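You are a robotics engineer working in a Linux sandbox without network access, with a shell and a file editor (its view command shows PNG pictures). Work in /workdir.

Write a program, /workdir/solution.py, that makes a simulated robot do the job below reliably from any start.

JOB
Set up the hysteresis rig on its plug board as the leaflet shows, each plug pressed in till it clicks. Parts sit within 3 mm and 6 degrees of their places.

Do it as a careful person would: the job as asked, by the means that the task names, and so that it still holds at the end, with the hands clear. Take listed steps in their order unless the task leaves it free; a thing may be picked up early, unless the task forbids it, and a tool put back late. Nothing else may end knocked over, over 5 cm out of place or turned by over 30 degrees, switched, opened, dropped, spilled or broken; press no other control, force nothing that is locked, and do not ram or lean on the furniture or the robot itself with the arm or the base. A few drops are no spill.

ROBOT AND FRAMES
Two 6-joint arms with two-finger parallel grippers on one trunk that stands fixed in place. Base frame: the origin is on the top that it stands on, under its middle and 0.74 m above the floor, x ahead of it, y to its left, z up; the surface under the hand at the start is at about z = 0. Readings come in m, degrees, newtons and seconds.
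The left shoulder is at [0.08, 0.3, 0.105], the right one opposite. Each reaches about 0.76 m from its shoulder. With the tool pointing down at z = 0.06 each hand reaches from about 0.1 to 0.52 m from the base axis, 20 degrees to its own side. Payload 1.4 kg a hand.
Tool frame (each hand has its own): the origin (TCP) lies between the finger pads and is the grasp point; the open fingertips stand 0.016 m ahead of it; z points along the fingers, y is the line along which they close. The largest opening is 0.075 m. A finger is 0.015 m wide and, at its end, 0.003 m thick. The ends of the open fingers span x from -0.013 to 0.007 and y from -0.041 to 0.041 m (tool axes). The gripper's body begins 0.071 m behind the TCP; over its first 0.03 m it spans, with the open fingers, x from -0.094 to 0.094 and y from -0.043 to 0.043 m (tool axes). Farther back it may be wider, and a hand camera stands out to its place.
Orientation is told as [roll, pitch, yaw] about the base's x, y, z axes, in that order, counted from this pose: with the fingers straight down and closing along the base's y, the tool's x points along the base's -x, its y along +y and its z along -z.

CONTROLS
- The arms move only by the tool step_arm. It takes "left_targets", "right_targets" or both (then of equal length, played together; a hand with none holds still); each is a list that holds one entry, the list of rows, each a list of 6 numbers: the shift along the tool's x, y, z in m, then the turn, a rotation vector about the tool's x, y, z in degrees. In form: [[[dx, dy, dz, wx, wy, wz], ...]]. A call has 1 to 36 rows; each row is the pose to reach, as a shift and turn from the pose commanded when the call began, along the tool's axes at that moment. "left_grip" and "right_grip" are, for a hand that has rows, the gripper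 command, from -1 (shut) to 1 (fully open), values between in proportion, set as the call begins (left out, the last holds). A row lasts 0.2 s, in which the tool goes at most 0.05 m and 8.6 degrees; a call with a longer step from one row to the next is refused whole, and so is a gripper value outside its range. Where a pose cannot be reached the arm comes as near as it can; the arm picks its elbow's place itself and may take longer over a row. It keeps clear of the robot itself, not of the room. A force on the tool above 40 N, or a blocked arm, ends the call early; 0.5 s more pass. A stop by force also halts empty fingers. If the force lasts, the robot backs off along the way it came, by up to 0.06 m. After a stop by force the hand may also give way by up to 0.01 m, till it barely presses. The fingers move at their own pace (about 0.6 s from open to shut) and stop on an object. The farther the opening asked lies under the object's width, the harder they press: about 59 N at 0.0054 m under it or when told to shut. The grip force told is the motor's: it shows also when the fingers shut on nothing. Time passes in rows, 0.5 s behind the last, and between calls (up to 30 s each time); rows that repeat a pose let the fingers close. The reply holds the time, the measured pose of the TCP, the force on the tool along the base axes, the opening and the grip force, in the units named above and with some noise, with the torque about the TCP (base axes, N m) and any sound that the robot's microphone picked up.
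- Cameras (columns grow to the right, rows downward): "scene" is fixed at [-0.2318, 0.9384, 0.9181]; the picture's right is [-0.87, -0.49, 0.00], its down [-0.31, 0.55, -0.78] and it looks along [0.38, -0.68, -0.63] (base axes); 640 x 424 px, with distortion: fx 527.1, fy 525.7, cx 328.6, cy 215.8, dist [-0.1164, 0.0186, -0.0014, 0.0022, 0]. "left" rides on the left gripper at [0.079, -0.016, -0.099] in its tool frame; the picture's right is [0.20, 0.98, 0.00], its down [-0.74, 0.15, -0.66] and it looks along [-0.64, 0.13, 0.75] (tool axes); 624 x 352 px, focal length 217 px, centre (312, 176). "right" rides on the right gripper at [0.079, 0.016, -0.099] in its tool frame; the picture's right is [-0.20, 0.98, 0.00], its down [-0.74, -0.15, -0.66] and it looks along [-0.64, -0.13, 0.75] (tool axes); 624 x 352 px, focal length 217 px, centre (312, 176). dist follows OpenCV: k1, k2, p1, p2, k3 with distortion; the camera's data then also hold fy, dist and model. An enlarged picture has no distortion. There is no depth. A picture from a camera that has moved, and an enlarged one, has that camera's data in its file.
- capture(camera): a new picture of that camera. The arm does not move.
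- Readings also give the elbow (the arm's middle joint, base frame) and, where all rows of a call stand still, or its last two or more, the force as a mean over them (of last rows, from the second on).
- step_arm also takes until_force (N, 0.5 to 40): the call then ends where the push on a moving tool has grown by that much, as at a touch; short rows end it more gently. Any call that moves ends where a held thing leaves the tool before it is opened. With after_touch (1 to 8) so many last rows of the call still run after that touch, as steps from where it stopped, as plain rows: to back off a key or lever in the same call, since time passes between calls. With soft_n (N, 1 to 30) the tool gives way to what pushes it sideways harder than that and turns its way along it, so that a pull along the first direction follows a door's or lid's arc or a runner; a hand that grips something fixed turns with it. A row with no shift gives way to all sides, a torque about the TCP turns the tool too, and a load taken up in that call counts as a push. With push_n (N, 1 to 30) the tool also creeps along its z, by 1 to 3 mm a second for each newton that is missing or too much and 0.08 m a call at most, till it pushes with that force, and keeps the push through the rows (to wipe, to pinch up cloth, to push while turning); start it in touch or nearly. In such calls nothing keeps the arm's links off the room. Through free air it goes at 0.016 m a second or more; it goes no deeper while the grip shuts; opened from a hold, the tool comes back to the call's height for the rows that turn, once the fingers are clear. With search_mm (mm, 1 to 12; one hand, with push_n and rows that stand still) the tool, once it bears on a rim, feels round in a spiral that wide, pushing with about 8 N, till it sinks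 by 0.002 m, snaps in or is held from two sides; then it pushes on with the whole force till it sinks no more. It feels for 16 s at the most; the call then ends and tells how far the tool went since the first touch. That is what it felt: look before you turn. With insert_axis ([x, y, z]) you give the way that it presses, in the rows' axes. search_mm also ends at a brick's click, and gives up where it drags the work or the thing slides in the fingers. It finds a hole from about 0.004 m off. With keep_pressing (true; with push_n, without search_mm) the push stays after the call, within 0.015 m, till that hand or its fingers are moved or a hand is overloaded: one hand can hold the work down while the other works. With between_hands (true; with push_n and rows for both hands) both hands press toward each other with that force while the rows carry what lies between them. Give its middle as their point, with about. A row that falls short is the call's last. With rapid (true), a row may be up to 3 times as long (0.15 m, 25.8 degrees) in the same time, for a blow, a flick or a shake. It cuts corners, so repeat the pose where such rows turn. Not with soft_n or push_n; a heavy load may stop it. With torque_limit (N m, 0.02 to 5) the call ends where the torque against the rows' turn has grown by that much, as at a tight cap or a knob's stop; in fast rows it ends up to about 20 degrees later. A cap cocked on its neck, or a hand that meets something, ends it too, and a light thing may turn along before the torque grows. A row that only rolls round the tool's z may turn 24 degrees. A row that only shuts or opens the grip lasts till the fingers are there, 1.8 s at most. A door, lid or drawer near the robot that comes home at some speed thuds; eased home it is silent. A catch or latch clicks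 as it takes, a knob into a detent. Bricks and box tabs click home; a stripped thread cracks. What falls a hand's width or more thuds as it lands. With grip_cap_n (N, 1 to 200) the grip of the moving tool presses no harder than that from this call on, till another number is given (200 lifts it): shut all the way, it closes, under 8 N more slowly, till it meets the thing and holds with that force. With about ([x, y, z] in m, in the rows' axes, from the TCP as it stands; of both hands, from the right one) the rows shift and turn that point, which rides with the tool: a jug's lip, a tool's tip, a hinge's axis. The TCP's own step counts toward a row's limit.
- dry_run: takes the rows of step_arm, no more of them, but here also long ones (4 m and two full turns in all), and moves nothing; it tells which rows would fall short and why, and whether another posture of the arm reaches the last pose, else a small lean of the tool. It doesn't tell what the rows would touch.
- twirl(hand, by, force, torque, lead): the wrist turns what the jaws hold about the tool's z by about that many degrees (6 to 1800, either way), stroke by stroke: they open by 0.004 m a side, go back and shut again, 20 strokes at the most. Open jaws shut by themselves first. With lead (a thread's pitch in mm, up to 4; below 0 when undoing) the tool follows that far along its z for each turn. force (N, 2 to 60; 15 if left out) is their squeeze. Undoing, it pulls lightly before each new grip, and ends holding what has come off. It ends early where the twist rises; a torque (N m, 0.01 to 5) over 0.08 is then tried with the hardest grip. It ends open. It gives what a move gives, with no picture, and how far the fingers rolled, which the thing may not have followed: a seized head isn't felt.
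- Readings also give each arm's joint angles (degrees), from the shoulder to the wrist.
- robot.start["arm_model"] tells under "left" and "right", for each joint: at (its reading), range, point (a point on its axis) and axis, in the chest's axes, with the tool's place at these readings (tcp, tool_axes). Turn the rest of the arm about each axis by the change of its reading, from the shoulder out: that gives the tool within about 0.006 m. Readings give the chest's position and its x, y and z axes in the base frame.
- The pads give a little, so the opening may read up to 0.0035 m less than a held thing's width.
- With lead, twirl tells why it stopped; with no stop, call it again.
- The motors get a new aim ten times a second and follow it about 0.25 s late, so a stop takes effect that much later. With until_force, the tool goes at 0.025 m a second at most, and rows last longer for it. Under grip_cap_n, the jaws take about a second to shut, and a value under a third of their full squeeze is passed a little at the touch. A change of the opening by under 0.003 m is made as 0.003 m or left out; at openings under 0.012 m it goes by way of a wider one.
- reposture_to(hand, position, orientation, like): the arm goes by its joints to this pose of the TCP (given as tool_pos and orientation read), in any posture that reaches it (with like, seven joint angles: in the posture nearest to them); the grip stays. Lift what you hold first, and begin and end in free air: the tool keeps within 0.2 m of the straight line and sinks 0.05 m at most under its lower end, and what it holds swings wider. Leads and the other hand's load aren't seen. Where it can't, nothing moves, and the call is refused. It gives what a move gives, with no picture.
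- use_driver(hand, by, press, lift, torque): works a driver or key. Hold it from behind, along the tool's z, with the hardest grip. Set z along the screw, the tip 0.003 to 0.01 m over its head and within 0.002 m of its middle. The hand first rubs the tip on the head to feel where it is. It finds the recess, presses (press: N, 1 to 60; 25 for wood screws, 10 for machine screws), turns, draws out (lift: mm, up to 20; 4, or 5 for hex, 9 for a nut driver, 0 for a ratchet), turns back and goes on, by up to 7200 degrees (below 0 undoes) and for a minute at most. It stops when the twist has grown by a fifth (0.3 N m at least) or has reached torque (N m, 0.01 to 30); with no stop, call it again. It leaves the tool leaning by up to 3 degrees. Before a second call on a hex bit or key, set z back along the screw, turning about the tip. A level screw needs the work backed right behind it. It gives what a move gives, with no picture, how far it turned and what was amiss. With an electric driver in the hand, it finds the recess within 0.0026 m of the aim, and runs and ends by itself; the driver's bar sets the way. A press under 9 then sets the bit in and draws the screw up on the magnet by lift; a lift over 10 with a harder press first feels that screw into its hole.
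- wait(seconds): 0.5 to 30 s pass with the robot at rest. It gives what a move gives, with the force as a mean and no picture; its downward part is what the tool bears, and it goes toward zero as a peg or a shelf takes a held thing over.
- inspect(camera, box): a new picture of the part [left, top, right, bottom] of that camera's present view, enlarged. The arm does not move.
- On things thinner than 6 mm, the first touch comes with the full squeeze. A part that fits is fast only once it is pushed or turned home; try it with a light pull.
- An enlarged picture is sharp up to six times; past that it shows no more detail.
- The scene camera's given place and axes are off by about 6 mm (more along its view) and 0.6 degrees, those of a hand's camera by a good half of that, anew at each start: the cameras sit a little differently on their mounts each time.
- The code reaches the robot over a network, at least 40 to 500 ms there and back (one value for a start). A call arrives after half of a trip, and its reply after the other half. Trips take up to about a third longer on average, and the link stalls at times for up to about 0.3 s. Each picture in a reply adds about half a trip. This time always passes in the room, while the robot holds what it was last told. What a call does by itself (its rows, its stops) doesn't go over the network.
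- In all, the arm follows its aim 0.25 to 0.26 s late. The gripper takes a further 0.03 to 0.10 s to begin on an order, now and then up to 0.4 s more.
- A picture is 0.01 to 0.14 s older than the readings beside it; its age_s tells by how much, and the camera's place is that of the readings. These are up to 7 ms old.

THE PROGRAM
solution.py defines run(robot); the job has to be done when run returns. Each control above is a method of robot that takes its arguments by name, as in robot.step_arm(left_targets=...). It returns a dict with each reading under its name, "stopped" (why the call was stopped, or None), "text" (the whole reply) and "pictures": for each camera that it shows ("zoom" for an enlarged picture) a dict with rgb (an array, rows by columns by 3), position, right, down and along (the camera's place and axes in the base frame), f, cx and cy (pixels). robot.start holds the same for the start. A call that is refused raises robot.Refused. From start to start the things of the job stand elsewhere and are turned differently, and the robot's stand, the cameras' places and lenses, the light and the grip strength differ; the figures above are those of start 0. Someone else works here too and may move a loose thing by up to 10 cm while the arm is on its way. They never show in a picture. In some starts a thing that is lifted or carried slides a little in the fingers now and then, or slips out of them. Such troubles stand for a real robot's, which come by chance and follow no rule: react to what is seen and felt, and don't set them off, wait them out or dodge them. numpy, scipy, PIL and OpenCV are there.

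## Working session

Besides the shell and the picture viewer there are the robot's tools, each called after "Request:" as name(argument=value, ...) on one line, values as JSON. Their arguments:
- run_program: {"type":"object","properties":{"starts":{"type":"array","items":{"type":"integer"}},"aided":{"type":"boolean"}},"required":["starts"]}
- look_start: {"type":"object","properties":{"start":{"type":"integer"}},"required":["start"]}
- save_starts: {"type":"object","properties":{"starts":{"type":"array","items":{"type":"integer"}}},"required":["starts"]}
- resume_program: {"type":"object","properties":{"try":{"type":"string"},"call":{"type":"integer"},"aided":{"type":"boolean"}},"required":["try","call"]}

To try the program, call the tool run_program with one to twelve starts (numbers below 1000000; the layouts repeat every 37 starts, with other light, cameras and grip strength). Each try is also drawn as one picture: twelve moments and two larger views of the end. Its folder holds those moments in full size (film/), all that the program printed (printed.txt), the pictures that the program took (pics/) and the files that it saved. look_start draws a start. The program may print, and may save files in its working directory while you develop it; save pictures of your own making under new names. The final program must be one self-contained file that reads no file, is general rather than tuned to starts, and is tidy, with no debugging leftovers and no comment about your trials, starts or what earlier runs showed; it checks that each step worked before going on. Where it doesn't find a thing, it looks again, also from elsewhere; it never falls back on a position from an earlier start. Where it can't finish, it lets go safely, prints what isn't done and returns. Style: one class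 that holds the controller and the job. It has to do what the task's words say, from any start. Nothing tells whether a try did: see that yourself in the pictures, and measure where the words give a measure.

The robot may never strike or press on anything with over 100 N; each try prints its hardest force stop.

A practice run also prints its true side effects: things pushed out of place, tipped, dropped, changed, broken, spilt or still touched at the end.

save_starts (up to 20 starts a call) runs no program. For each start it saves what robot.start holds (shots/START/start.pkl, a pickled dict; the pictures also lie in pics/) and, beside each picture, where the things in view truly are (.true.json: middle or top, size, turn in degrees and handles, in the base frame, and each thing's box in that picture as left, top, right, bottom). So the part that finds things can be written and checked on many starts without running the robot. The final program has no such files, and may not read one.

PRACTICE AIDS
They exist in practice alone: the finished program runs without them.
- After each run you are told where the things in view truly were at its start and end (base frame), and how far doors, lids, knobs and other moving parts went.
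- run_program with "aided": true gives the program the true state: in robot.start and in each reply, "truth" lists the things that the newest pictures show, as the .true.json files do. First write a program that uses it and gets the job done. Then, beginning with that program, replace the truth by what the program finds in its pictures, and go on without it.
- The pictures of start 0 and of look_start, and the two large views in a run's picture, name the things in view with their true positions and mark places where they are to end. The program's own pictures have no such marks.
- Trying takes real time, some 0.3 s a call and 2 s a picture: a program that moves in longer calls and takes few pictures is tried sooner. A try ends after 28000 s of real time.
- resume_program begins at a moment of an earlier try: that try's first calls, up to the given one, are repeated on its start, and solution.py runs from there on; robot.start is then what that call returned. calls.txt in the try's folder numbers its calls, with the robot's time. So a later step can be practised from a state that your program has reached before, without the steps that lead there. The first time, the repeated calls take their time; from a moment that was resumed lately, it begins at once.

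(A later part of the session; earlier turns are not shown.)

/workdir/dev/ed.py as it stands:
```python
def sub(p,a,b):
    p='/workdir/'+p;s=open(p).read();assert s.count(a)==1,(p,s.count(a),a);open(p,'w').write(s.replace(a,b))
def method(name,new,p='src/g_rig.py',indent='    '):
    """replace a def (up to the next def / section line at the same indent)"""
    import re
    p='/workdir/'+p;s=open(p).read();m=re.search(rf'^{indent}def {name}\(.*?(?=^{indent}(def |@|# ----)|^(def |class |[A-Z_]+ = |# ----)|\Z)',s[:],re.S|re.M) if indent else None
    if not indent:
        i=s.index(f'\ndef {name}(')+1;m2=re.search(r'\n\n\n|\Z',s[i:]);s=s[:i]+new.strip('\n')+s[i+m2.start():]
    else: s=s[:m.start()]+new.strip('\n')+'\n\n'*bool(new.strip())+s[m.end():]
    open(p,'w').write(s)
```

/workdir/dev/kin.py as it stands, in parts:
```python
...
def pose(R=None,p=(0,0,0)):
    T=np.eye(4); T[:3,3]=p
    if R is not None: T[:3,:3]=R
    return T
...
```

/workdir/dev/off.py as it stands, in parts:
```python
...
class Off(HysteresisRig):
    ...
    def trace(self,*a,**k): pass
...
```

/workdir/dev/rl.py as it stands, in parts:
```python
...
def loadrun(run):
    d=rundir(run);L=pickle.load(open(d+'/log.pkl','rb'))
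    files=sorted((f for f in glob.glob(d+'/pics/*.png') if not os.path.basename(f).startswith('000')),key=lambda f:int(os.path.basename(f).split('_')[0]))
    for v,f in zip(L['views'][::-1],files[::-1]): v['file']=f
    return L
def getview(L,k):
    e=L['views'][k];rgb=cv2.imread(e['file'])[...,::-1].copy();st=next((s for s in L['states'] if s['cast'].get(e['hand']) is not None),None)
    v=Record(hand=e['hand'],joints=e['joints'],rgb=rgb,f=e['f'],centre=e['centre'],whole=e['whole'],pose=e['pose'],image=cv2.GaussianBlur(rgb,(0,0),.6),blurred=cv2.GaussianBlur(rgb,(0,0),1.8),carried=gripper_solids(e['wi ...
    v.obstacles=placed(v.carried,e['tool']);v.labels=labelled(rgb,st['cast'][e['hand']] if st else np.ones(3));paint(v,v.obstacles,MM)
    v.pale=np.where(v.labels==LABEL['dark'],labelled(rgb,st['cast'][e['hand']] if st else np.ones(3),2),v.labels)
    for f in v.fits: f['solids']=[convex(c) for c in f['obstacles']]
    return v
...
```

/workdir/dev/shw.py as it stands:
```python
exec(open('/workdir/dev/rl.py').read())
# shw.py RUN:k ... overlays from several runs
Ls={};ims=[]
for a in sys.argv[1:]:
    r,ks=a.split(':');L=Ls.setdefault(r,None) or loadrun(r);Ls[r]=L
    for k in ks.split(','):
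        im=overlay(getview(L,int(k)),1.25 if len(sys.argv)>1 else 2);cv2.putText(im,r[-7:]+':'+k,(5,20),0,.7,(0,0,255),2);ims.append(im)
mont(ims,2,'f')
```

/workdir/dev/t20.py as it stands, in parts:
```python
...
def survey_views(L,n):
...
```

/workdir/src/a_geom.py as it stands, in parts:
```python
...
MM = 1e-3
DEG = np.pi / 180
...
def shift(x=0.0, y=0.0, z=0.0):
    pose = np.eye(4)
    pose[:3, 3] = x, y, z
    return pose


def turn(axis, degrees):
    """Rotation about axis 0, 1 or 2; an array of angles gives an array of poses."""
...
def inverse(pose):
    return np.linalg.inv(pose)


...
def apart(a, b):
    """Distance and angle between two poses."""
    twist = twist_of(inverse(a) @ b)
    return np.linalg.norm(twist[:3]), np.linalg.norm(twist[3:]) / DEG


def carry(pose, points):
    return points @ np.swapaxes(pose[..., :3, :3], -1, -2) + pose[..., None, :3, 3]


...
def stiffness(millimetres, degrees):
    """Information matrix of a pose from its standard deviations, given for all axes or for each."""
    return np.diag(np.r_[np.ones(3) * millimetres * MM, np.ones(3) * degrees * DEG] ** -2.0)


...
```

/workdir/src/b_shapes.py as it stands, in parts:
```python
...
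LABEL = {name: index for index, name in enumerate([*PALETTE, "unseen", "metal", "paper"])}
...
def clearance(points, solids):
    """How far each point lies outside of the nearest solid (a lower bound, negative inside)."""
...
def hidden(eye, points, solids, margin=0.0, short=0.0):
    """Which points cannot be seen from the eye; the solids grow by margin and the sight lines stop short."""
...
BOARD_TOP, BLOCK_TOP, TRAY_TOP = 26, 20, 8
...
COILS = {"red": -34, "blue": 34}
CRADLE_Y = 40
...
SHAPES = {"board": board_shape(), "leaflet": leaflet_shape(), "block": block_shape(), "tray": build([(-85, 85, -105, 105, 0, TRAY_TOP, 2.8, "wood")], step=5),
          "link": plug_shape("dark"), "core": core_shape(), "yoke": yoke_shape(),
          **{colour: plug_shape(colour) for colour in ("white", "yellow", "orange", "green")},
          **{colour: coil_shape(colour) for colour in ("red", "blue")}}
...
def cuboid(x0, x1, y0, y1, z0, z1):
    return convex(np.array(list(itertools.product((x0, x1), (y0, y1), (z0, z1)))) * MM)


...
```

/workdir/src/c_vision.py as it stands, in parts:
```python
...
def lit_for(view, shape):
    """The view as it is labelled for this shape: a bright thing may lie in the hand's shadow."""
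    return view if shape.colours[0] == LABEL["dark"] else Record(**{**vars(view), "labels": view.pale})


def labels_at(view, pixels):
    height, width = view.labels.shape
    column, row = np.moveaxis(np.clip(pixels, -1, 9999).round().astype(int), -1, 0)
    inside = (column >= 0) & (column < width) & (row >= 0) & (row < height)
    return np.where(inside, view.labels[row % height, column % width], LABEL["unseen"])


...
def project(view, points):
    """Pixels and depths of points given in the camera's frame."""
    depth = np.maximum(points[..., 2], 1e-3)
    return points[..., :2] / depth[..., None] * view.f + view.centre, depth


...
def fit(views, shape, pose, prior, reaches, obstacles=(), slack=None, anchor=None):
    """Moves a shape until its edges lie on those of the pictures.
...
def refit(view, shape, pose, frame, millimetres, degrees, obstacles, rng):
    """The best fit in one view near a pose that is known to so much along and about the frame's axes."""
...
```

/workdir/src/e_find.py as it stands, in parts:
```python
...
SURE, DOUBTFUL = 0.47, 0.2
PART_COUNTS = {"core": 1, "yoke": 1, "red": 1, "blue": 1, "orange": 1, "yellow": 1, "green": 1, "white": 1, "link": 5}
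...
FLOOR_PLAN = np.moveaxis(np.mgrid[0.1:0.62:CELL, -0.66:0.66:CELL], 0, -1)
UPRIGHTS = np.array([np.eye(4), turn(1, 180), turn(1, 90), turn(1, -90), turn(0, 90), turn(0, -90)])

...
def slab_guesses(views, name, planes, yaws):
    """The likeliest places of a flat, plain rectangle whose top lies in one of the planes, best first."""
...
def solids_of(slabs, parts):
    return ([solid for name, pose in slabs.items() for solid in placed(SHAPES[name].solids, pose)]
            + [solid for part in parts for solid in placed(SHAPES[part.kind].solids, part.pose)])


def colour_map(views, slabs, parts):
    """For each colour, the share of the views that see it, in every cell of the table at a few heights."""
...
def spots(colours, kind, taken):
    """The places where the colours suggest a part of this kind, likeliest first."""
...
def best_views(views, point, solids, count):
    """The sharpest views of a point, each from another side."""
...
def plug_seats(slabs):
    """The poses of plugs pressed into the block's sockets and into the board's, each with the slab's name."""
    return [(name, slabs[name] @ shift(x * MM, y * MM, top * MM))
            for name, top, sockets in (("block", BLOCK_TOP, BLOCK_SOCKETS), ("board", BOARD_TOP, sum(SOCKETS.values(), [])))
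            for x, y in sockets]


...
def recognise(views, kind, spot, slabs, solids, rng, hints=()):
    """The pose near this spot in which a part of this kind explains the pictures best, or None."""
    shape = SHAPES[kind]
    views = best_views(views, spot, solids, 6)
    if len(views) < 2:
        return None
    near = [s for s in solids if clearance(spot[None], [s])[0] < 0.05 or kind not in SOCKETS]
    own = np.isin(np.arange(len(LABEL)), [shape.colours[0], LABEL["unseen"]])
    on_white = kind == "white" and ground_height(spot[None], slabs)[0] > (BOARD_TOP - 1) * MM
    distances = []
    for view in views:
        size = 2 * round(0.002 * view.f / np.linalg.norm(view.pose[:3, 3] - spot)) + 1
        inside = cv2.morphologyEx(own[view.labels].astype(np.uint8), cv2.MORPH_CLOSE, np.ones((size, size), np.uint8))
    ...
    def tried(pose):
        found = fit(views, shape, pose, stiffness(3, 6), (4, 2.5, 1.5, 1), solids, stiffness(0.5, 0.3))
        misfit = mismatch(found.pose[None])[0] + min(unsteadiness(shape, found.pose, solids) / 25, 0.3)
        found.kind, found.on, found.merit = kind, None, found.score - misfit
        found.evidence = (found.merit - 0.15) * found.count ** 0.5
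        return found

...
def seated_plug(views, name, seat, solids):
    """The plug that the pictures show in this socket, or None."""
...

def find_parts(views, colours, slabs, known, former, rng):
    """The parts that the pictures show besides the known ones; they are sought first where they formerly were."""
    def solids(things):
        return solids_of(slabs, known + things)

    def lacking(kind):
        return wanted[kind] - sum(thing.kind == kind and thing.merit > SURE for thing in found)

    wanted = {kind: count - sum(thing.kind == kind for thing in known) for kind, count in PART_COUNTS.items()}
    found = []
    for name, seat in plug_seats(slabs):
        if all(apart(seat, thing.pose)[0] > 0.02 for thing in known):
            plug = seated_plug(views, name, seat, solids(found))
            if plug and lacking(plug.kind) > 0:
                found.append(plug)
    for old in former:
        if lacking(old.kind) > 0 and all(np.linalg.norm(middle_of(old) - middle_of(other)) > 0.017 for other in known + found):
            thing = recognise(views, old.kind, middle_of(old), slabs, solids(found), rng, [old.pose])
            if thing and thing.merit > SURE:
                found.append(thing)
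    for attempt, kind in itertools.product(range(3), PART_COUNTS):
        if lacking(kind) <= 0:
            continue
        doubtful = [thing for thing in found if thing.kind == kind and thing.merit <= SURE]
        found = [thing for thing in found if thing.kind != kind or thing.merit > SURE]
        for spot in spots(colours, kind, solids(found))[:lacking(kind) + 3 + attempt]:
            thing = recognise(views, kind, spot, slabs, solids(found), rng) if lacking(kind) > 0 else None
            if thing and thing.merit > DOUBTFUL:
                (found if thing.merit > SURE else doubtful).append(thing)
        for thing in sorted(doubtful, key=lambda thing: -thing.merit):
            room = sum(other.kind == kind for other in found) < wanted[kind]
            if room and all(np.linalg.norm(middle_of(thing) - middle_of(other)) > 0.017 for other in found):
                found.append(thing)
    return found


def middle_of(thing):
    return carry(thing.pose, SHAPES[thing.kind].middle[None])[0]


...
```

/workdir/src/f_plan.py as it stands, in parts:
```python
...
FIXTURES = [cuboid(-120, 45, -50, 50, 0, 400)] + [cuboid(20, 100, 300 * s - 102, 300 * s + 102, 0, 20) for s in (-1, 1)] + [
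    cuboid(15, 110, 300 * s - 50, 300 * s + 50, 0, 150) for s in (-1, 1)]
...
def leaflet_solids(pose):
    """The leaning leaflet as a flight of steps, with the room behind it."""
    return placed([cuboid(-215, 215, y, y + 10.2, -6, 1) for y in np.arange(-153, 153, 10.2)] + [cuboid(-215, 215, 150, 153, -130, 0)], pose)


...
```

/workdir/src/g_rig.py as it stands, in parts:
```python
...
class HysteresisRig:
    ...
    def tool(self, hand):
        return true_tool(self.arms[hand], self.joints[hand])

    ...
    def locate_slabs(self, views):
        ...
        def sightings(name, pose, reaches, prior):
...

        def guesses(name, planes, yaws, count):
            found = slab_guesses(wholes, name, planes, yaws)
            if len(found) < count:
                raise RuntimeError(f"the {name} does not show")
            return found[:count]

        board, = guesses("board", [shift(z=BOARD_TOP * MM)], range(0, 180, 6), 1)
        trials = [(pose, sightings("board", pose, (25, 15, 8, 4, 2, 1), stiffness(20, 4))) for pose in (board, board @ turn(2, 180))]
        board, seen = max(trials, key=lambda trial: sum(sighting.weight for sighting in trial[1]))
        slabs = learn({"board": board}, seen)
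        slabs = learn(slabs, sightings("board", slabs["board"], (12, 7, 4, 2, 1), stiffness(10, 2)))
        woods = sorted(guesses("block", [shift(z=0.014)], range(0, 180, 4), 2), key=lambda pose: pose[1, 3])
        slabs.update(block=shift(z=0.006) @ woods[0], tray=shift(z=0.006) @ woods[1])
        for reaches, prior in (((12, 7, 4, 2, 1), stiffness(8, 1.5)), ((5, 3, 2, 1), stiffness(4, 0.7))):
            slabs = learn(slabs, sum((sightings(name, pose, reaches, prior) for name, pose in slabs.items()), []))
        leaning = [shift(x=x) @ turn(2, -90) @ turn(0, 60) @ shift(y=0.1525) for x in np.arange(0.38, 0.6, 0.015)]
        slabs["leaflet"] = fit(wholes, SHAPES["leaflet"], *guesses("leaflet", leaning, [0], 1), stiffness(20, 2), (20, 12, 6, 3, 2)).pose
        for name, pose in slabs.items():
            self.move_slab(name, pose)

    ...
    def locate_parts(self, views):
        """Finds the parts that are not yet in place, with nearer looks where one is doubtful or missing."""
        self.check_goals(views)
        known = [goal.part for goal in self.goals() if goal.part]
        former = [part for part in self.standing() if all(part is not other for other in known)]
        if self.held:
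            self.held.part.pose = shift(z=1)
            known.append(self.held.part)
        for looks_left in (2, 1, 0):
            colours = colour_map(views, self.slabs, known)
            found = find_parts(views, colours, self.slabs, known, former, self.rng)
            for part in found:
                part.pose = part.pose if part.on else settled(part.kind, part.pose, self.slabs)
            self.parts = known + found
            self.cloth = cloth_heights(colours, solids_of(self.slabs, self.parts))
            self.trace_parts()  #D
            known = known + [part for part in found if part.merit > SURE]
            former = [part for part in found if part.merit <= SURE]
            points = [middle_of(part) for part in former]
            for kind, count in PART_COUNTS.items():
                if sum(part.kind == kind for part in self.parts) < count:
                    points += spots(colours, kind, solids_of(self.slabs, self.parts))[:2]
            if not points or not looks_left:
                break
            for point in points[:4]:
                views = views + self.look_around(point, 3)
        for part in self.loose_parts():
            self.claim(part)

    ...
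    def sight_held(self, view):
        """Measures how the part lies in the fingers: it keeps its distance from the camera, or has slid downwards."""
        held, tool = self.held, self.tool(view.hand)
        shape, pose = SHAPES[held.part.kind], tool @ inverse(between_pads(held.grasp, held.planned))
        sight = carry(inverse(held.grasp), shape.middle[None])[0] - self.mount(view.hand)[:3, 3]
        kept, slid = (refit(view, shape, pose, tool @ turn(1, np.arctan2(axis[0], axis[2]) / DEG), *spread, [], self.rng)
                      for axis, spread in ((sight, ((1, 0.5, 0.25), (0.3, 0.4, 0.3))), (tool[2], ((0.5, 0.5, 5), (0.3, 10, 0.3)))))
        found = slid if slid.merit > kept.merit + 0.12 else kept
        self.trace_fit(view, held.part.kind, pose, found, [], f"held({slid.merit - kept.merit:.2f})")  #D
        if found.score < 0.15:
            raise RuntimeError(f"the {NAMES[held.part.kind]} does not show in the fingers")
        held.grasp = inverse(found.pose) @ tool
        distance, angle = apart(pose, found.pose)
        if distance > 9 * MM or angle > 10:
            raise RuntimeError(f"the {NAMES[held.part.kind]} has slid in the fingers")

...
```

```bash
cd /workdir && export OMP_NUM_THREADS=1 && cat > /tmp/m9.py <<'E'
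exec(open('/workdir/dev/rl.py').read())
import re
rng=np.random.default_rng(0)
for f in sorted(glob.glob('/workdir/runs/0[34]*_start*/trace.txt')):
    run=f.split('/')[-2]
    if run<'035': continue
    first=False;out=[];L=None
    for l in open(f):
        if ' pick ' in l: first=True
        m=re.search(r'fit (\d+) held\((.*?)\) (\w+) (\S+) n(\d+) c(\S+) \[(.*)\]',l)
        if not m: continue
        d=np.array(m[7].split(),float);a,b=np.linalg.norm(d[:3]),np.linalg.norm(d[3:])
        if float(m[2])>.12 and os.path.exists(f[:-9]+'log.pkl'):
            L=L or loadrun(run);v=getview(L,int(m[1]));fi=next(x for x in v.fits if x['tag'].startswith('held'));pose,tool,shape=fi['before'],v.tool,SHAPES[fi['kind']]
            sight=carry(inverse(tool)@pose,shape.middle[None])[0]-(inverse(tool)@v.pose)[:3,3]
            kept,slid=(refit(v,shape,pose,tool@turn(1,np.arctan2(ax[0],ax[2])/DEG),*sp,[],rng) for ax,sp in ((sight,((1,.5,.25),(.3,.4,.3))),(tool[2],((.5,.5,5),(.3,1.5,.3)))))
            M=shift(*shape.middle);k=apart(pose@M,kept.pose@M);s=apart(pose@M,slid.pose@M)
            out.append(f"{m[1]}{'F'*first} {m[3]} was {a:.1f}/{b:.0f}° kept {k[0]*1000:.1f} slid {s[0]*1000:.1f}/{s[1]:.0f}° d{slid.merit-kept.merit:.2f}{' YES'*bool(slid.merit>kept.merit+.12 and s[0]>.0025)}")
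        first=False
    if out: print(run,*out,sep=' | ',flush=True)
E
python /tmp/m9.py
```

```text
035_start0 | 88 link was 4.0/0° kept 0.5 slid 4.4/0° d0.19 YES | 119F white was 2.4/6° kept 1.1 slid 1.8/2° d0.09 | 152 orange was 0.5/1° kept 0.1 slid 0.8/0° d0.06
035_start1 | 88 link was 1.8/1° kept 0.1 slid 2.0/0° d0.11 | 117 orange was 1.5/3° kept 0.3 slid 1.6/3° d0.10 | 162 red was 2.9/7° kept 0.4 slid 0.3/0° d0.00
035_start4 | 140 link was 3.6/3° kept 2.1 slid 3.3/2° d0.23 YES | 151 link was 1.2/4° kept 0.2 slid 2.8/2° d-0.11
035_start5 | 63F link was 1.8/1° kept 1.2 slid 2.0/0° d0.13
037_start10 | 115F orange was 1.3/5° kept 0.5 slid 1.2/3° d0.08 | 154F red was 3.4/7° kept 0.6 slid 0.6/0° d0.01
037_start15 | 58 link was 2.5/4° kept 2.3 slid 2.6/3° d0.09 | 80F link was 0.5/3° kept 0.4 slid 0.6/2° d0.18 | 403F red was 2.4/6° kept 0.3 slid 0.5/0° d-0.01 | 404 red was 2.7/7° kept 0.4 slid 1.0/1° d0.05
037_start8 | 114 link was 3.8/1° kept 2.0 slid 3.1/1° d0.17 YES | 157 yellow was 1.1/2° kept 0.3 slid 0.6/1° d0.04 | 165 core was 7.4/2° kept 0.8 slid 7.5/2° d0.38 YES
037_start9 | 177F yellow was 2.2/3° kept 1.1 slid 2.0/2° d0.16 | 208 green was 1.3/5° kept 0.3 slid 1.1/4° d0.02
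038_start12 | 64F link was 1.5/5° kept 0.8 slid 1.4/5° d0.08
038_start16 | 138F red was 3.2/6° kept 0.6 slid 0.7/0° d0.02
038_start17 | 108F white was 1.7/4° kept 0.9 slid 1.6/4° d0.14
038_start19 | 132F white was 1.5/1° kept 0.8 slid 2.7/3° d0.14 YES | 155 white was 13.8/3° kept 0.5 slid 13.3/0° d0.37 YES
038_start20 | 112F yellow was 1.4/3° kept 0.5 slid 1.2/2° d0.13
038_start21 | 184F yellow was 3.5/4° kept 0.2 slid 3.4/4° d0.12 YES | 189F yellow was 1.7/9° kept 0.2 slid 0.4/2° d0.06 | 190 yellow was 3.3/11° kept 0.8 slid 0.8/2° d-0.02 | 251F orange was 2.2/2° kept 1.0 slid 2.2/2° d0.20
038_start22 | 133F yellow was 3.5/1° kept 3.0 slid 3.5/1° d0.20 YES | 153F orange was 1.6/2° kept 1.0 slid 1.6/2° d0.11 | 161F green was 3.0/3° kept 1.7 slid 2.9/3° d0.18 YES | 220 green was 2.0/1° kept 1.4 slid 1.5/2° d0.10 | 353F red was 3.3/7° kept 1.0 slid 1.0/0° d0.02
038_start24 | 110 orange was 0.7/2° kept 0.4 slid 0.6/2° d0.11 | 116 green was 2.3/2° kept 1.5 slid 2.2/2° d0.14 | 134 white was 0.8/2° kept 0.3 slid 0.8/2° d0.12
040_start14 | 146 core was 6.6/1° kept 1.9 slid 7.3/1° d0.29 YES
041_start11 | 111F white was 2.0/4° kept 0.5 slid 2.0/4° d0.10 | 124 yellow was 0.6/5° kept 0.4 slid 0.5/3° d0.09 | 162F red was 2.7/6° kept 0.5 slid 0.5/0° d0.00 | 179 blue was 4.9/2° kept 1.1 slid 4.9/2° d0.20 YES
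041_start15 | 282 core was 7.1/2° kept 0.4 slid 7.1/2° d0.46 YES
041_start17 | 70 link was 3.1/1° kept 2.0 slid 3.2/1° d0.13 YES | 114 white was 5.5/3° kept 1.7 slid 5.6/2° d0.39 YES | 119F yellow was 1.3/2° kept 0.5 slid 1.2/2° d0.11
041_start23 | 67 link was 2.1/1° kept 1.1 slid 2.3/1° d0.14 | 373 orange was 4.4/1° kept 2.5 slid 4.5/1° d0.25 YES
041_start4 | 227 white was 1.6/5° kept 0.7 slid 1.5/4° d0.10
041_start5 | 96 link was 2.3/2° kept 1.2 slid 2.3/1° d0.19 | 125 yellow was 3.6/4° kept 1.5 slid 3.0/1° d0.14 YES
041_start7 | 76 link was 1.6/6° kept 0.3 slid 0.6/0° d0.08 | 222F yellow was 2.3/10° kept 0.9 slid 1.2/1° d0.03 | 227F yellow was 3.0/6° kept 1.8 slid 1.9/1° d0.08 | 228 yellow was 3.1/1° kept 0.2 slid 3.3/0° d0.38 YES | 282 red was 2.3/7° kept 0.1 slid 0.4/1° d0.05 | 299 yoke was 2.4/3° kept 0.5 slid 1.0/1° d0.04
041_start8 | 122 orange was 5.7/2° kept 2.4 slid 5.9/2° d0.50 YES | 233 core was 4.3/2° kept 0.9 slid 4.3/2° d0.25 YES
```

```bash
cd /workdir && grep " parts " runs/041_start8/trace.txt | sed -E 's/(link|core|yoke|red|blue|orange|yellow|green)\^?:[0-9.]+\[[^]]*\] ?//g' | cut -c1-200; grep " parts " runs/041_start4/trace.txt | sed -E 's/(white|core|yoke|red|blue|orange|yellow|green)\^?:[0-9.]+\[[^]]*\] ?//g' | cut -c1-250; awk '($1>=218 && $1<=226) || ($1>=398 && $1<=431)' runs/041_start4/trace.txt | grep "fit\|pick" | cut -c1-200; grep -n "fit" runs/041_start8/trace.txt | awk '{split($1,a,":"); if (a[2]>=917 && a[2]<=950) print}' | cut -c1-120 | head -4
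```

```text
86 parts 
150 parts 
186 parts 
839 parts 
890 parts white:0.34[ 502 -294    9]
917 parts white:0.32[ 503 -294    9]
1214 parts white^:0.32[181 110  40] 
76 parts link^:0.73[ 401 -303   34] link^:0.84[ 269 -299   33] link^:0.83[ 271 -195   34] link:0.59[ 426 -341   34] link:0.46[ 272 -142   20]
119 parts link^:0.73[ 401 -303   34] link^:0.84[ 269 -299   33] link^:0.83[ 271 -195   34] link:0.59[ 426 -341   34] link:0.42[406   9  35]
150 parts link^:0.73[ 401 -303   34] link^:0.84[ 269 -299   33] link^:0.83[ 271 -195   34] link:0.59[ 426 -341   34] link:0.43[411  10  30]
299 parts link^:0.83[409 132  40] link^:0.76[ 401 -303   34] link^:0.84[ 269 -299   34] link:0.72[ 414 -389    9] link:0.73[ 414 -389    9]
506 parts link^:0.83[409 133  40] link^:0.84[409 -51  40] link^:0.76[317 101  40] link:0.71[ 414 -389    9] link:0.47[ 272 -141   20]
218 pick link hand=right cost=2.35 tool=[ 427 -340   44] z[-0.  -0.2 -1. ] x[ 0.1  1.  -0.2] width=0.036 gap=0.007 on=None
226  fit 67  link 0.13 n82 c0.29 [ 0.7 -2.6 -0.3 -0.5  0.4  4.4]
398 pick link hand=right cost=10.9 tool=[ 406 -391   27] z[ 0.8  0.2 -0.6] x[-0.6 -0.1 -0.8] width=0.028 gap=0.007 on=None
431  fit 136  link 0.63 n34 c0.00 [ 0.1 -1.  -0.4 -0.1  0.3  2.8]
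690:941  fit 212  white 0.67 n47 c1.00 [ 0.7  0.7 -0.  -0.1  0.1  0.7]
693:942  fit 213  white 0.77 n54 c1.00 [ 0.7 -0.3  0.1 -0.1  0.1 -0.1]
697:945  fit 214  white 0.72 n50 c1.00 [ 0.2  0.1 -0.1  0.1  0.   0.1]
701:948  fit 215 held(0.03) white 0.66 n29 c1.00 [ 0.3 -0.1  0.  -0.1  0.   0. ]
```

```bash
cd /workdir && export OMP_NUM_THREADS=1 && python dev/shw.py 041_start4:67,136 041_start8:212,214 && cat dev/at.py dev/lab.py
```

```text
exec(open('/workdir/dev/rl.py').read())
# at.py RUN first last x y z(mm) [size]: crops of the views round a point, beside labels
L=loadrun(sys.argv[1]);p=np.array(list(map(float,sys.argv[4:7])))*MM;size=float(sys.argv[7]) if len(sys.argv)>7 else .06;out=[]
for k in range(int(sys.argv[2]),min(int(sys.argv[3]),len(L['views']))):
    e=L['views'][k];px,d=project(Record(**e),carry(inverse(e['pose']),p[None]))
    if d[0]>.05 and (px>5).all() and (px<(619,347)).all(): out.append((e['f']/d[0],k,px[0]))
ims=[]
for s,k,px in sorted(out,reverse=True)[:12]:
    v=getview(L,k);z=260/(2*size*s);M=np.array([[z,0,130-z*px[0]],[0,z,130-z*px[1]]])
    im=cv2.warpAffine(v.rgb[...,::-1],M,(260,260),flags=cv2.INTER_CUBIC);cv2.putText(im,str(k),(5,20),0,.6,(0,0,255),2);cv2.circle(im,(130,130),2,(0,0,255),-1)
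    ims+=[im,cv2.warpAffine(LC[np.minimum(v.labels,9)],M,(260,260),flags=cv2.INTER_NEAREST)]
mont(ims,6,'f')
exec(open('/workdir/dev/rl.py').read())
# lab.py RUN:k ...: overlay beside colour labels
ims=[]
for a in sys.argv[1:]:
    r,k=a.split(':');v=getview(loadrun(r),int(k));im=overlay(v,1,1);cv2.putText(im,a,(5,20),0,.6,(0,0,255),2);ims+=[im,LC[np.minimum(v.labels,9)]]
mont(ims,2,'f')
```

```bash
cd /workdir && export OMP_NUM_THREADS=1 && cp viz/f.png viz/g.png && python dev/at.py 041_start8 0 66 503 -294 9
```

```text
(no output)
```

View /workdir/viz/g.png

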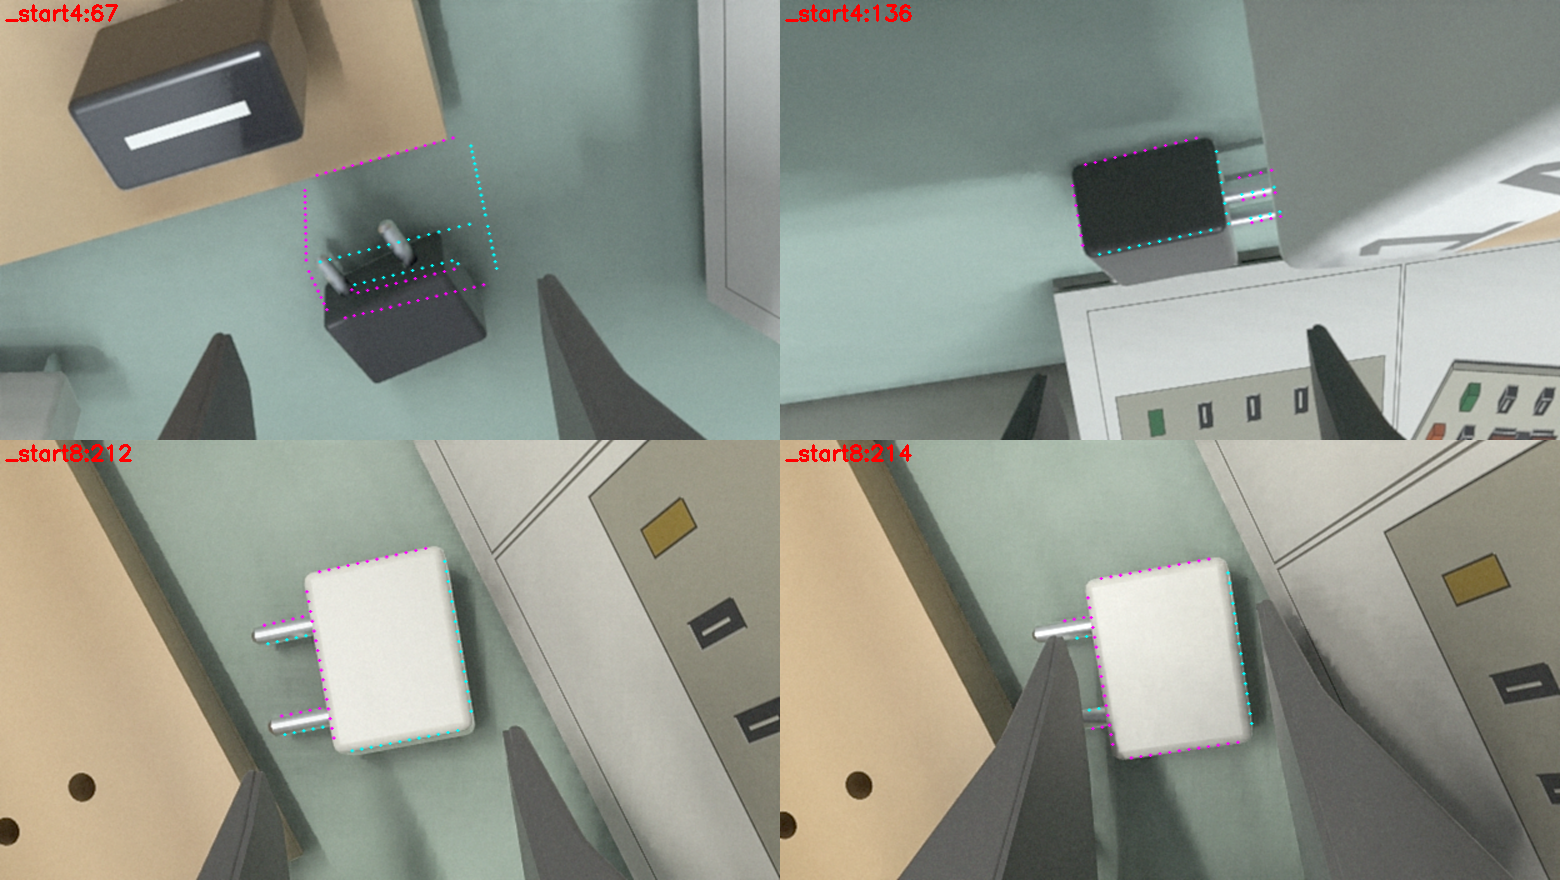

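View /workdir/viz/f.png

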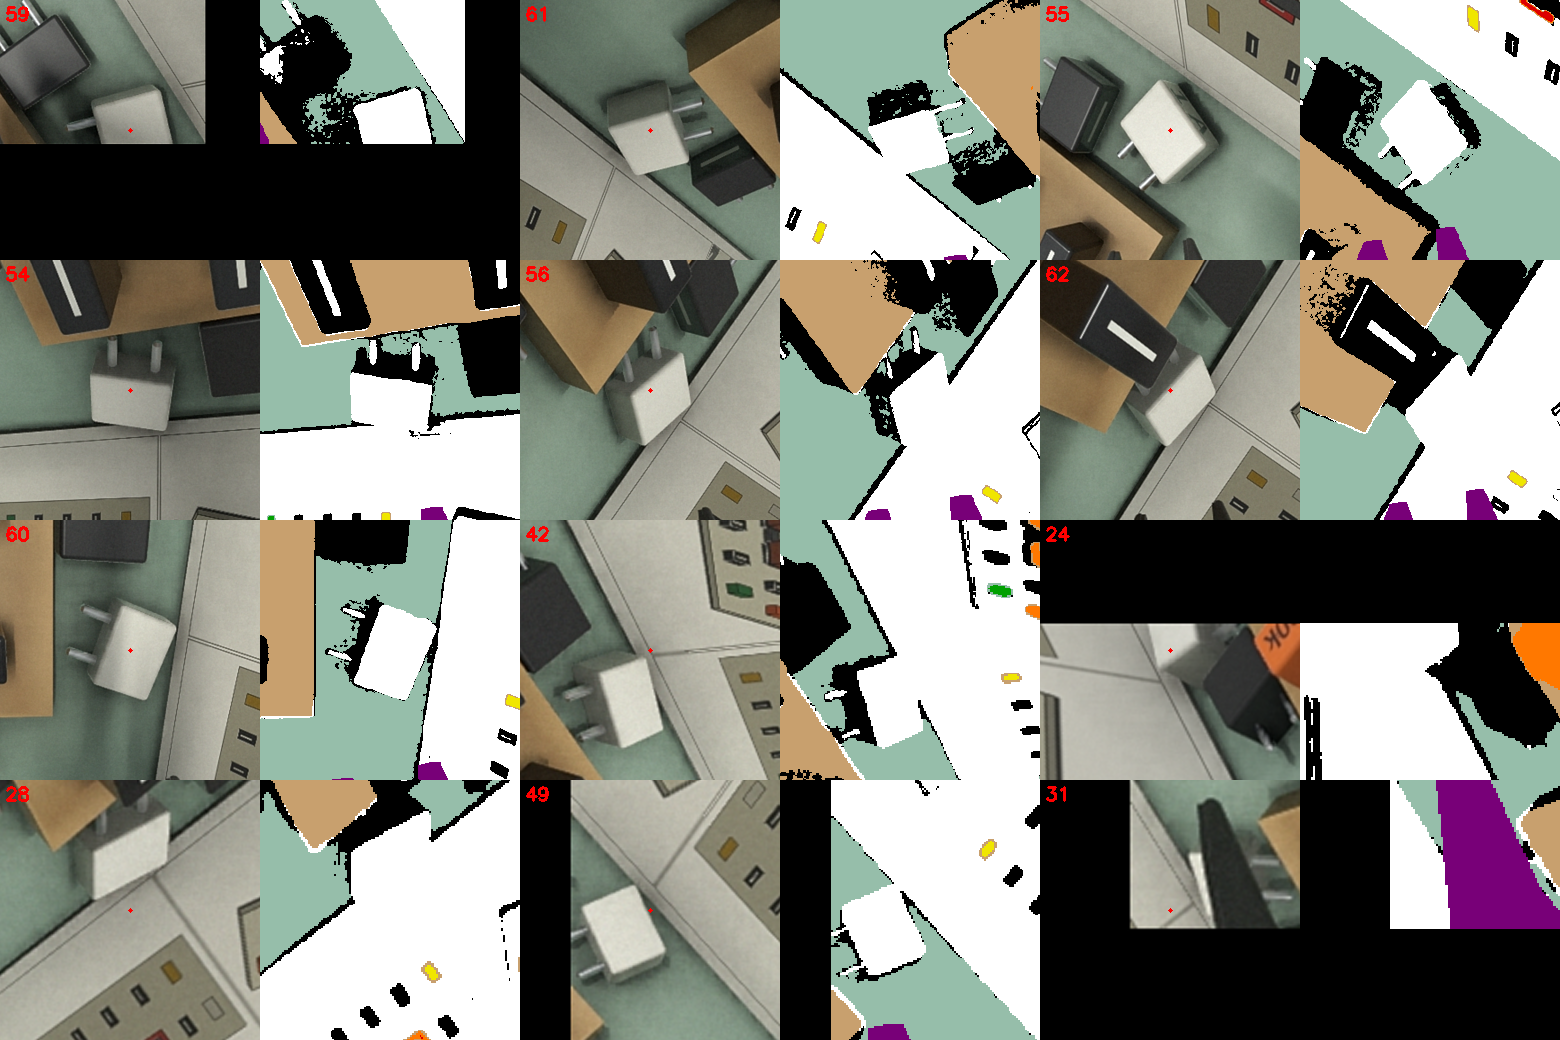

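```bash
cd /workdir && export OMP_NUM_THREADS=1 && cat > /tmp/m10.py <<'E'
exec(open('/workdir/dev/t20.py').read().split("if __name__")[0])
L=loadrun('041_start8');rng=np.random.default_rng(0)
for n in (0,1,2,3):
    views,st,prev=survey_views(L,n);slabs=st['slabs'];parts=[Record(**p) for p in st['parts']]
    known=[Record(**p) for p in st['parts'] if p['goal'] is not None or p['held']]
    col=colour_map(views,slabs,known);sol=solids_of(slabs,parts)
    print(n,len(views))
    for sp in spots(col,'white',sol)[:5]:
        out=[]
        for vs in (views,[lit_for(v,SHAPES['white']) for v in views]):
            t=recognise(vs,'white',sp,slabs,sol,rng);out.append(t and f"{(middle_of(t)*1000).round()} s{t.score:.2f} m{t.merit:.2f} up{t.pose[2,:3]}")
        print('  ',(sp*1000).round(),*out)
E
python /tmp/m10.py
```

```text
0 54
   [ 500. -292.   18.] [ 502. -294.   17.] s0.34 m0.14 up[-0.73  0.05 -0.68] [ 502. -292.   10.] s0.72 m0.54 up[-1.    0.    0.02]
   [ 468. -192.   10.] [ 473. -210.   20.] s0.18 m-0.37 up[ 0.29  0.01 -0.96] [ 476. -209.   14.] s0.16 m-0.35 up[1.   0.03 0.02]
   [ 268. -612.   20.] [ 276. -612.   19.] s0.17 m-0.44 up[-0.14  0.38 -0.91] [ 276. -615.   23.] s0.18 m-0.34 up[ 0.09 -0.96  0.27]
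   [ 328. -628.   27.] [ 315. -631.   18.] s0.13 m-0.37 up[ 0.41  0.06 -0.91] [ 321. -628.   17.] s0.13 m-0.44 up[-0.78  0.36  0.5 ]
   [616.  48.  43.] [616.  25.  26.] s0.06 m-0.20 up[-0.09  0.19  0.98] [626.  27.  28.] s0.08 m-0.22 up[-0.1  -0.22  0.97]
1 60
   [ 500. -296.   19.] [ 498. -294.   20.] s0.31 m0.12 up[-0.63  0.78 -0.01] [ 502. -294.   10.] s0.63 m0.51 up[-1.   -0.01  0.02]
   [ 268. -612.   20.] [ 277. -608.   22.] s0.12 m-0.41 up[-0.54 -0.8   0.24] [ 278. -618.   21.] s0.11 m-0.38 up[ 0.19 -0.94 -0.28]
   [ 328. -628.   27.] [ 318. -638.   15.] s0.10 m-0.40 up[-0.72  0.06 -0.69] [ 315. -626.   23.] s0.12 m-0.36 up[0.34 0.76 0.55]
   [616.  48.  43.] [633.  26.  27.] s0.18 m-0.11 up[0.21 0.04 0.98] [622.  26.  24.] s0.09 m-0.25 up[ 0.06 -0.18  0.98]
2 66
   [ 500. -296.   19.] [ 502. -292.   18.] s0.31 m0.18 up[ 0.71  0.05 -0.7 ] [ 503. -295.   10.] s0.66 m0.56 up[-1.    0.01  0.01]
   [616.  48.  43.] [626.  19.  19.] s0.16 m-0.12 up[ 0.48  0.84 -0.26] [623.  26.  22.] s0.09 m-0.19 up[ 0.42 -0.91 -0.04]
   [ 332. -632.   22.] [ 323. -646.   26.] s0.07 m-0.50 up[ 0.22 -0.1   0.97] [ 320. -634.   20.] s0.08 m-0.52 up[-0.64  0.4  -0.66]
3 54
   [ 500. -292.   17.] [ 503. -293.   15.] s0.40 m0.16 up[-0.74  0.1  -0.67] [ 502. -293.   10.] s0.71 m0.57 up[1.   0.   0.03]
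   [ 268. -616.   23.] [ 277. -616.   20.] s0.14 m-0.48 up[ 0.15 -0.99  0.03] [ 276. -607.   19.] s0.18 m-0.39 up[-0.38  0.12 -0.92]
   [ 328. -636.   21.] [ 321. -642.   15.] s0.13 m-0.43 up[-0.84 -0.55  0.03] [ 328. -653.   31.] s0.06 m-0.54 up[0.01 0.57 0.82]
   [616.  48.  43.] [626.  28.  27.] s0.15 m-0.26 up[0.29 0.33 0.9 ] [624.  23.  20.] s0.13 m-0.15 up[0.58 0.79 0.19]
   [ 468. -216.   11.] [ 475. -233.   26.] s0.14 m-0.59 up[-0.95 -0.16  0.28] [ 477. -227.   25.] s0.11 m-0.44 up[-0.29  0.88 -0.37]
```

```bash
cd /workdir && export OMP_NUM_THREADS=1 && cat > dev/t22.py <<'E'
exec(open('/workdir/dev/t20.py').read().split("if __name__")[0])
# t22.py RUN[:n] ...: redo a parts search; compare with the last search of that survey
for a in sys.argv[1:]:
    run,n=(a.split(':')+['0'])[:2];L=loadrun(run);views,st,prev=survey_views(L,int(n));slabs=st['slabs']
    known=[Record(**p) for p in st['parts'] if p['goal'] is not None or p['held']]
    former=[Record(**p) for p in prev['parts'] if p['goal'] is None and not p['held']] if prev else []
    t=time.time();col=colour_map(views,slabs,known);found=find_parts(views,col,slabs,known,former,np.random.default_rng(0));out=[]
    old=[Record(**p) for p in st['parts'] if p['goal'] is None and not p['held']]
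    for p in found:
        o=min((q for q in old if q.kind==p.kind),key=lambda q:np.linalg.norm(middle_of(q)-middle_of(p)),default=None)
        d=np.linalg.norm(middle_of(o)-middle_of(p))*1000 if o else 999
        same=o and abs(abs(o.pose[:3,2]@p.pose[:3,2])-1)<.02 and (o.pose[:3,2]@p.pose[:3,2]>0 or p.kind in COILS)
        if p.merit<.55 or d>3 or not same or abs(o.merit-p.merit)>.12: out.append(f"{p.kind}{'^'*bool(p.on)} {o.merit if o else 0:.2f}>{p.merit:.2f}"+(f"{(middle_of(p)*1000).round().astype(int)}d{d:.0f}{'' if same else 'TURNED'}" if d>3 or not same else ''))
    print(a,len(known+found),f'{time.time()-t:.0f}s',*out,sep=' | ',flush=True)
E
cat > /tmp/e8.py <<'E'
exec(open('/workdir/dev/ed.py').read())
G='src/g_rig.py';F='src/e_find.py'
sub(F,'''    views = best_views(views, spot, solids, 6)
    if len(views) < 2:''','''    views = [lit_for(view, shape) for view in best_views(views, spot, solids, 6)]
    if len(views) < 2:''')
sub(F,'''        found.kind, found.on, found.merit = kind, None, found.score - misfit
''','''        cradled = kind != "core" and clearance(carry(inverse(slabs["board"]) @ found.pose, shape.middle[None]), [CRADLE])[0] < 0
        found.kind, found.on, found.merit = kind, None, found.score - misfit - 0.25 * cradled
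''')
sub(F,'''UPRIGHTS = ''','''CRADLE = cuboid(-55, 55, CRADLE_Y - 20, CRADLE_Y + 20, 0, 50)  # Its dark walls are easily taken for a plug.
UPRIGHTS = ''')
method('find_parts','''
def find_parts(views, colours, slabs, known, former, rng):
    """The parts that the pictures show besides the known ones; they are sought first where they formerly were."""
    def lacking(kind):
        return PART_COUNTS[kind] - sum(thing.kind == kind for thing in known + sure)

    def is_new(thing, others):
        return all(np.linalg.norm(middle_of(thing) - middle_of(other)) > 0.017 for other in known + others)

    def likeliest():
        """The sure things, and the best of the doubtful ones as far as some are lacking."""
        chosen = list(sure)
        for thing in sorted(doubtful, key=lambda thing: -thing.merit):
            if sum(other.kind == thing.kind for other in known + chosen) < PART_COUNTS[thing.kind] and is_new(thing, chosen):
                chosen.append(thing)
        return chosen

    def solids_for(kind):
        return solids_of(slabs, known + [thing for thing in likeliest() if thing.kind != kind or thing.merit > SURE])

    def seek(kind, spot, hints=()):
        thing = recognise(views, kind, spot, slabs, solids_for(kind), rng, hints) if lacking(kind) > 0 else None
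        if thing and thing.merit > DOUBTFUL and is_new(thing, sure):
            (sure if thing.merit > SURE else doubtful).append(thing)

    sure, doubtful = [], []
    for name, seat in plug_seats(slabs):
        if all(apart(seat, thing.pose)[0] > 0.02 for thing in known):
            plug = seated_plug(views, name, seat, solids_of(slabs, known + sure))
            if plug and lacking(plug.kind) > 0:
                sure.append(plug)
    for old in former:
        if is_new(old, sure):
            seek(old.kind, middle_of(old), [old.pose])
    for attempt, kind in itertools.product(range(3), PART_COUNTS):
        for spot in spots(colours, kind, solids_for(kind))[:lacking(kind) + 3 + attempt] if lacking(kind) > 0 else ():
            seek(kind, spot)
    return likeliest()
''',F,'')
sub(G,'''((0.5, 0.5, 5), (0.3, 10, 0.3))''','''((0.5, 0.5, 5), (0.3, 1.5, 0.3))''')
sub(G,'''        found = slid if slid.merit > kept.merit + 0.12 else kept
''','''        moved = np.linalg.norm(carry(slid.pose - pose, shape.middle[None]))
        found = slid if slid.merit > kept.merit + 0.12 and moved > 2 * MM else kept
''')
sub(G,'''        def guesses(name, planes, yaws, count):
            found = slab_guesses(wholes, name, planes, yaws)
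            if len(found) < count:
                raise RuntimeError(f"the {name} does not show")
            return found[:count]

        board, = guesses("board", [shift(z=BOARD_TOP * MM)], range(0, 180, 6), 1)
        trials = [(pose, sightings("board", pose, (25, 15, 8, 4, 2, 1), stiffness(20, 4))) for pose in (board, board @ turn(2, 180))]
''','''        def guesses(name, planes, yaws, least):
            found = slab_guesses(wholes, name, planes, yaws)
            if len(found) < least:
                raise RuntimeError(f"the {name} does not show")
            return found

        boards = [pose @ turn(2, way) for pose in guesses("board", [shift(z=BOARD_TOP * MM)], range(0, 180, 6), 1)[:3] for way in (0, 180)]
        trials = [(pose, sightings("board", pose, (25, 15, 8, 4, 2, 1), stiffness(20, 4))) for pose in boards]
''')
sub(G,'''range(0, 180, 4), 2), key=''','''range(0, 180, 4), 2)[:2], key=''')
sub(G,'''        slabs["leaflet"] = fit(wholes, SHAPES["leaflet"], *guesses("leaflet", leaning, [0], 1), stiffness(20, 2), (20, 12, 6, 3, 2)).pose
''','''        fits = [fit(wholes, SHAPES["leaflet"], pose, stiffness(20, 2), (20, 12, 6, 3, 2)) for pose in guesses("leaflet", leaning, [0], 1)[:8]]
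        slabs["leaflet"] = max(fits, key=lambda found: found.score).pose
''')
E
python /tmp/e8.py && head -20 dev/lib.py | cut -c1-200
(python dev/t22.py 041_start4 041_start4:1 041_start4:2 041_start4:3 041_start4:4 041_start8 041_start8:3 041_start23 041_start11 041_start5 041_start7 041_start15 041_start17 035_start0 035_start1 > /tmp/a.txt 2>&1 &
python dev/t22.py 035_start3 034_start2 034_start6 037_start9 037_start10 037_start13 037_start18 038_start12 038_start14 038_start16 038_start19 038_start20 038_start21 038_start22 038_start24 > /tmp/b.txt 2>&1; wait); cat /tmp/a.txt /tmp/b.txt
```

```text
import sys,pickle,glob,time,os,json
for f in sorted(glob.glob('/workdir/src/[a-z]_*.py')): exec(compile(open(f).read(),f,'exec'))
np.set_printoptions(suppress=True,linewidth=170,precision=2)
def campose(p):
    u,_,v=np.linalg.svd(np.c_[p['right'],p['down'],p['along']]);T=shift(*p['position']);T[:3,:3]=u@v;return T
def mkview(p,pose=None,obst=(),cast=np.ones(3)):
    im=p['rgb']
    return Record(image=cv2.GaussianBlur(im,(0,0),.6),blurred=cv2.GaussianBlur(im,(0,0),1.8),f=p['f'],centre=np.array([p['cx'],p['cy']])-.5,pose=campose(p) if pose is None else pose,obstacles=list(obs
LC=np.array([(170,190,150),(255,255,255),(0,0,0),(110,160,200),(0,230,240),(0,120,255),(0,160,0),(0,0,220),(230,40,0),(120,0,120)],np.uint8)
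def dd(A,B): return np.r_[(B[:3,3]-A[:3,3])*1000,Rotation.from_matrix(B[:3,:3]@A[:3,:3].T).as_rotvec()/DEG]
def draw(v,items,S=2,gamma=1,obst=(),pose=None):
    im=cv2.resize((255*(v.image[...,::-1]/255.)**gamma).astype('u1'),None,fx=S,fy=S,interpolation=cv2.INTER_CUBIC)
    for sh,T in items:
        f=features(v,sh,T,list(obst)+v.obstacles);px,_=project(v,carry(inverse(v.pose)@T,f.point))
        for p,k in zip(px,f.kind): cv2.circle(im,tuple(np.round(((p+.5)*S-.5)*16).astype(int)),16,[(255,0,255),(255,255,0),(0,255,0),(0,0,255)][int(k)],-1,cv2.LINE_AA,4)
    return im
def mont(ims,cols,name=None):
    h=max(i.shape[0] for i in ims);w=max(i.shape[1] for i in ims)
    o=np.zeros(((len(ims)+cols-1)//cols*h,cols*w,3),np.uint8)
    for k,i in enumerate(ims): o[k//cols*h:k//cols*h+i.shape[0],k%cols*w:k%cols*w+i.shape[1]]=i
041_start4 | 13 | 19s | link 0.46>0.44
041_start4:1 | 13 | 20s | link 0.83>0.30[ 272 -142   19]d55TURNED
041_start4:2 | 13 | 21s | link 0.83>0.30[ 272 -142   19]d55TURNED
041_start4:3 | 13 | 20s | link 0.84>0.45[ 272 -142   19]d158TURNED
041_start4:4 | 13 | 18s | link 0.47>0.47
041_start8 | 13 | 10s | blue 0.53>0.50 | white 0.00>0.51[ 502 -292   10]d999TURNED
041_start8:3 | 13 | 7s | white 0.00>0.58[ 502 -293   10]d999TURNED
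041_start23 | 13 | 11s | white 0.28>0.63[ 168 -377    9]d5TURNED
041_start11 | 13 | 16s | link 0.51>0.49
041_start5 | 13 | 9s
041_start7 | 13 | 12s | white 0.51>0.63
041_start15 | 13 | 9s | red 0.51>0.51
041_start17 | 13 | 8s
035_start0 | 13 | 8s | red 0.55>0.54
035_start1 | 13 | 8s
035_start3 | 13 | 8s
034_start2 | 13 | 10s
034_start6 | 13 | 11s
037_start9 | 13 | 10s | red 0.52>0.54 | blue 0.49>0.51
037_start10 | 13 | 9s
037_start13 | 13 | 15s | link 0.50>0.50
037_start18 | 13 | 8s | red 0.51>0.54
038_start12 | 13 | 10s
038_start14 | 13 | 9s | white 0.57>0.70
038_start16 | 13 | 10s
038_start19 | 13 | 10s | red 0.59>0.51 | white 0.49>0.68
038_start20 | 13 | 8s
038_start21 | 13 | 18s | yoke 0.30>0.30[166 472  17]d3
038_start22 | 13 | 10s | red 0.47>0.50
038_start24 | 13 | 9s | red 0.52>0.55 | white 0.00>0.64[ 159 -325    9]d999TURNED
```

```bash
cd /workdir && export OMP_NUM_THREADS=1 && cat > /tmp/m11.py <<'E'
exec(open('/workdir/dev/t20.py').read().split("if __name__")[0])
L=loadrun('041_start5');views,st,prev=survey_views(L,0)
xs=np.arange(-.04,.63,.04);ys=np.arange(.68,-.69,-.04)
P=np.array([(x,y,.012) for x in xs[::-1] for y in ys]);cnt=np.zeros(len(P),int);sol=solids_of(st['slabs'],[])[-1:]+FIXTURES+leaflet_solids(st['slabs']['leaflet'])
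for v in views:
    if not v.whole: continue
    px,d=project(v,carry(inverse(v.pose),P));cnt+=(labels_at(v,px)!=LABEL['unseen'])&(d>.05)&(d<.7)&~hidden(v.pose[:3,3],P,sol)
for x,row in zip(xs[::-1],cnt.reshape(len(xs),-1)): print(f'{x:5.2f}',''.join(f'{min(c,9)}' if c else '.' for c in row))
E
python /tmp/m11.py; awk 'length>130' src/*.py | grep -v "#D$" | wc -l;  awk 'length>120' src/*.py | grep -v "#D$" | wc -l; python -c "import black" ; python -c "import yapf"; python -c "import autopep8"; python -c "import pyflakes"
```

```text
 0.60 2444655797866787642.........2456544
 0.56 344467776779768873..........4576444
 0.52 355668777787678764..........7785554
 0.48 45565766677787777787787877888876654
 0.44 45567676776786677887768876566756764
 0.40 45657779779776887977767898888777665
 0.36 44567778998897888987987898989776665
 0.32 34556778998878698998877789997776665
 0.28 34555689999996999999768899888766643
 0.24 44555668998897889898978989988766544
 0.20 33555567878899887879899888888765544
 0.16 22344556777888887677888887676555544
 0.12 11111122666664433655667777743322222
 0.08 ......1......211221122......1111111
 0.04 .............111...112......1......
 0.00 ........1..1111....11121..1.1......
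-0.04 ...........11.......11.1...........
41
97Traceback (most recent call last):
  File "<string>", line 1, in <module>
    import black
ModuleNotFoundError: No module named 'black'
Traceback (most recent call last):
  File "<string>", line 1, in <module>
    import yapf
ModuleNotFoundError: No module named 'yapf'
Traceback (most recent call last):
  File "<string>", line 1, in <module>
    import autopep8
ModuleNotFoundError: No module named 'autopep8'
Traceback (most recent call last):
  File "<string>", line 1, in <module>
    import pyflakes
ModuleNotFoundError: No module named 'pyflakes'
```

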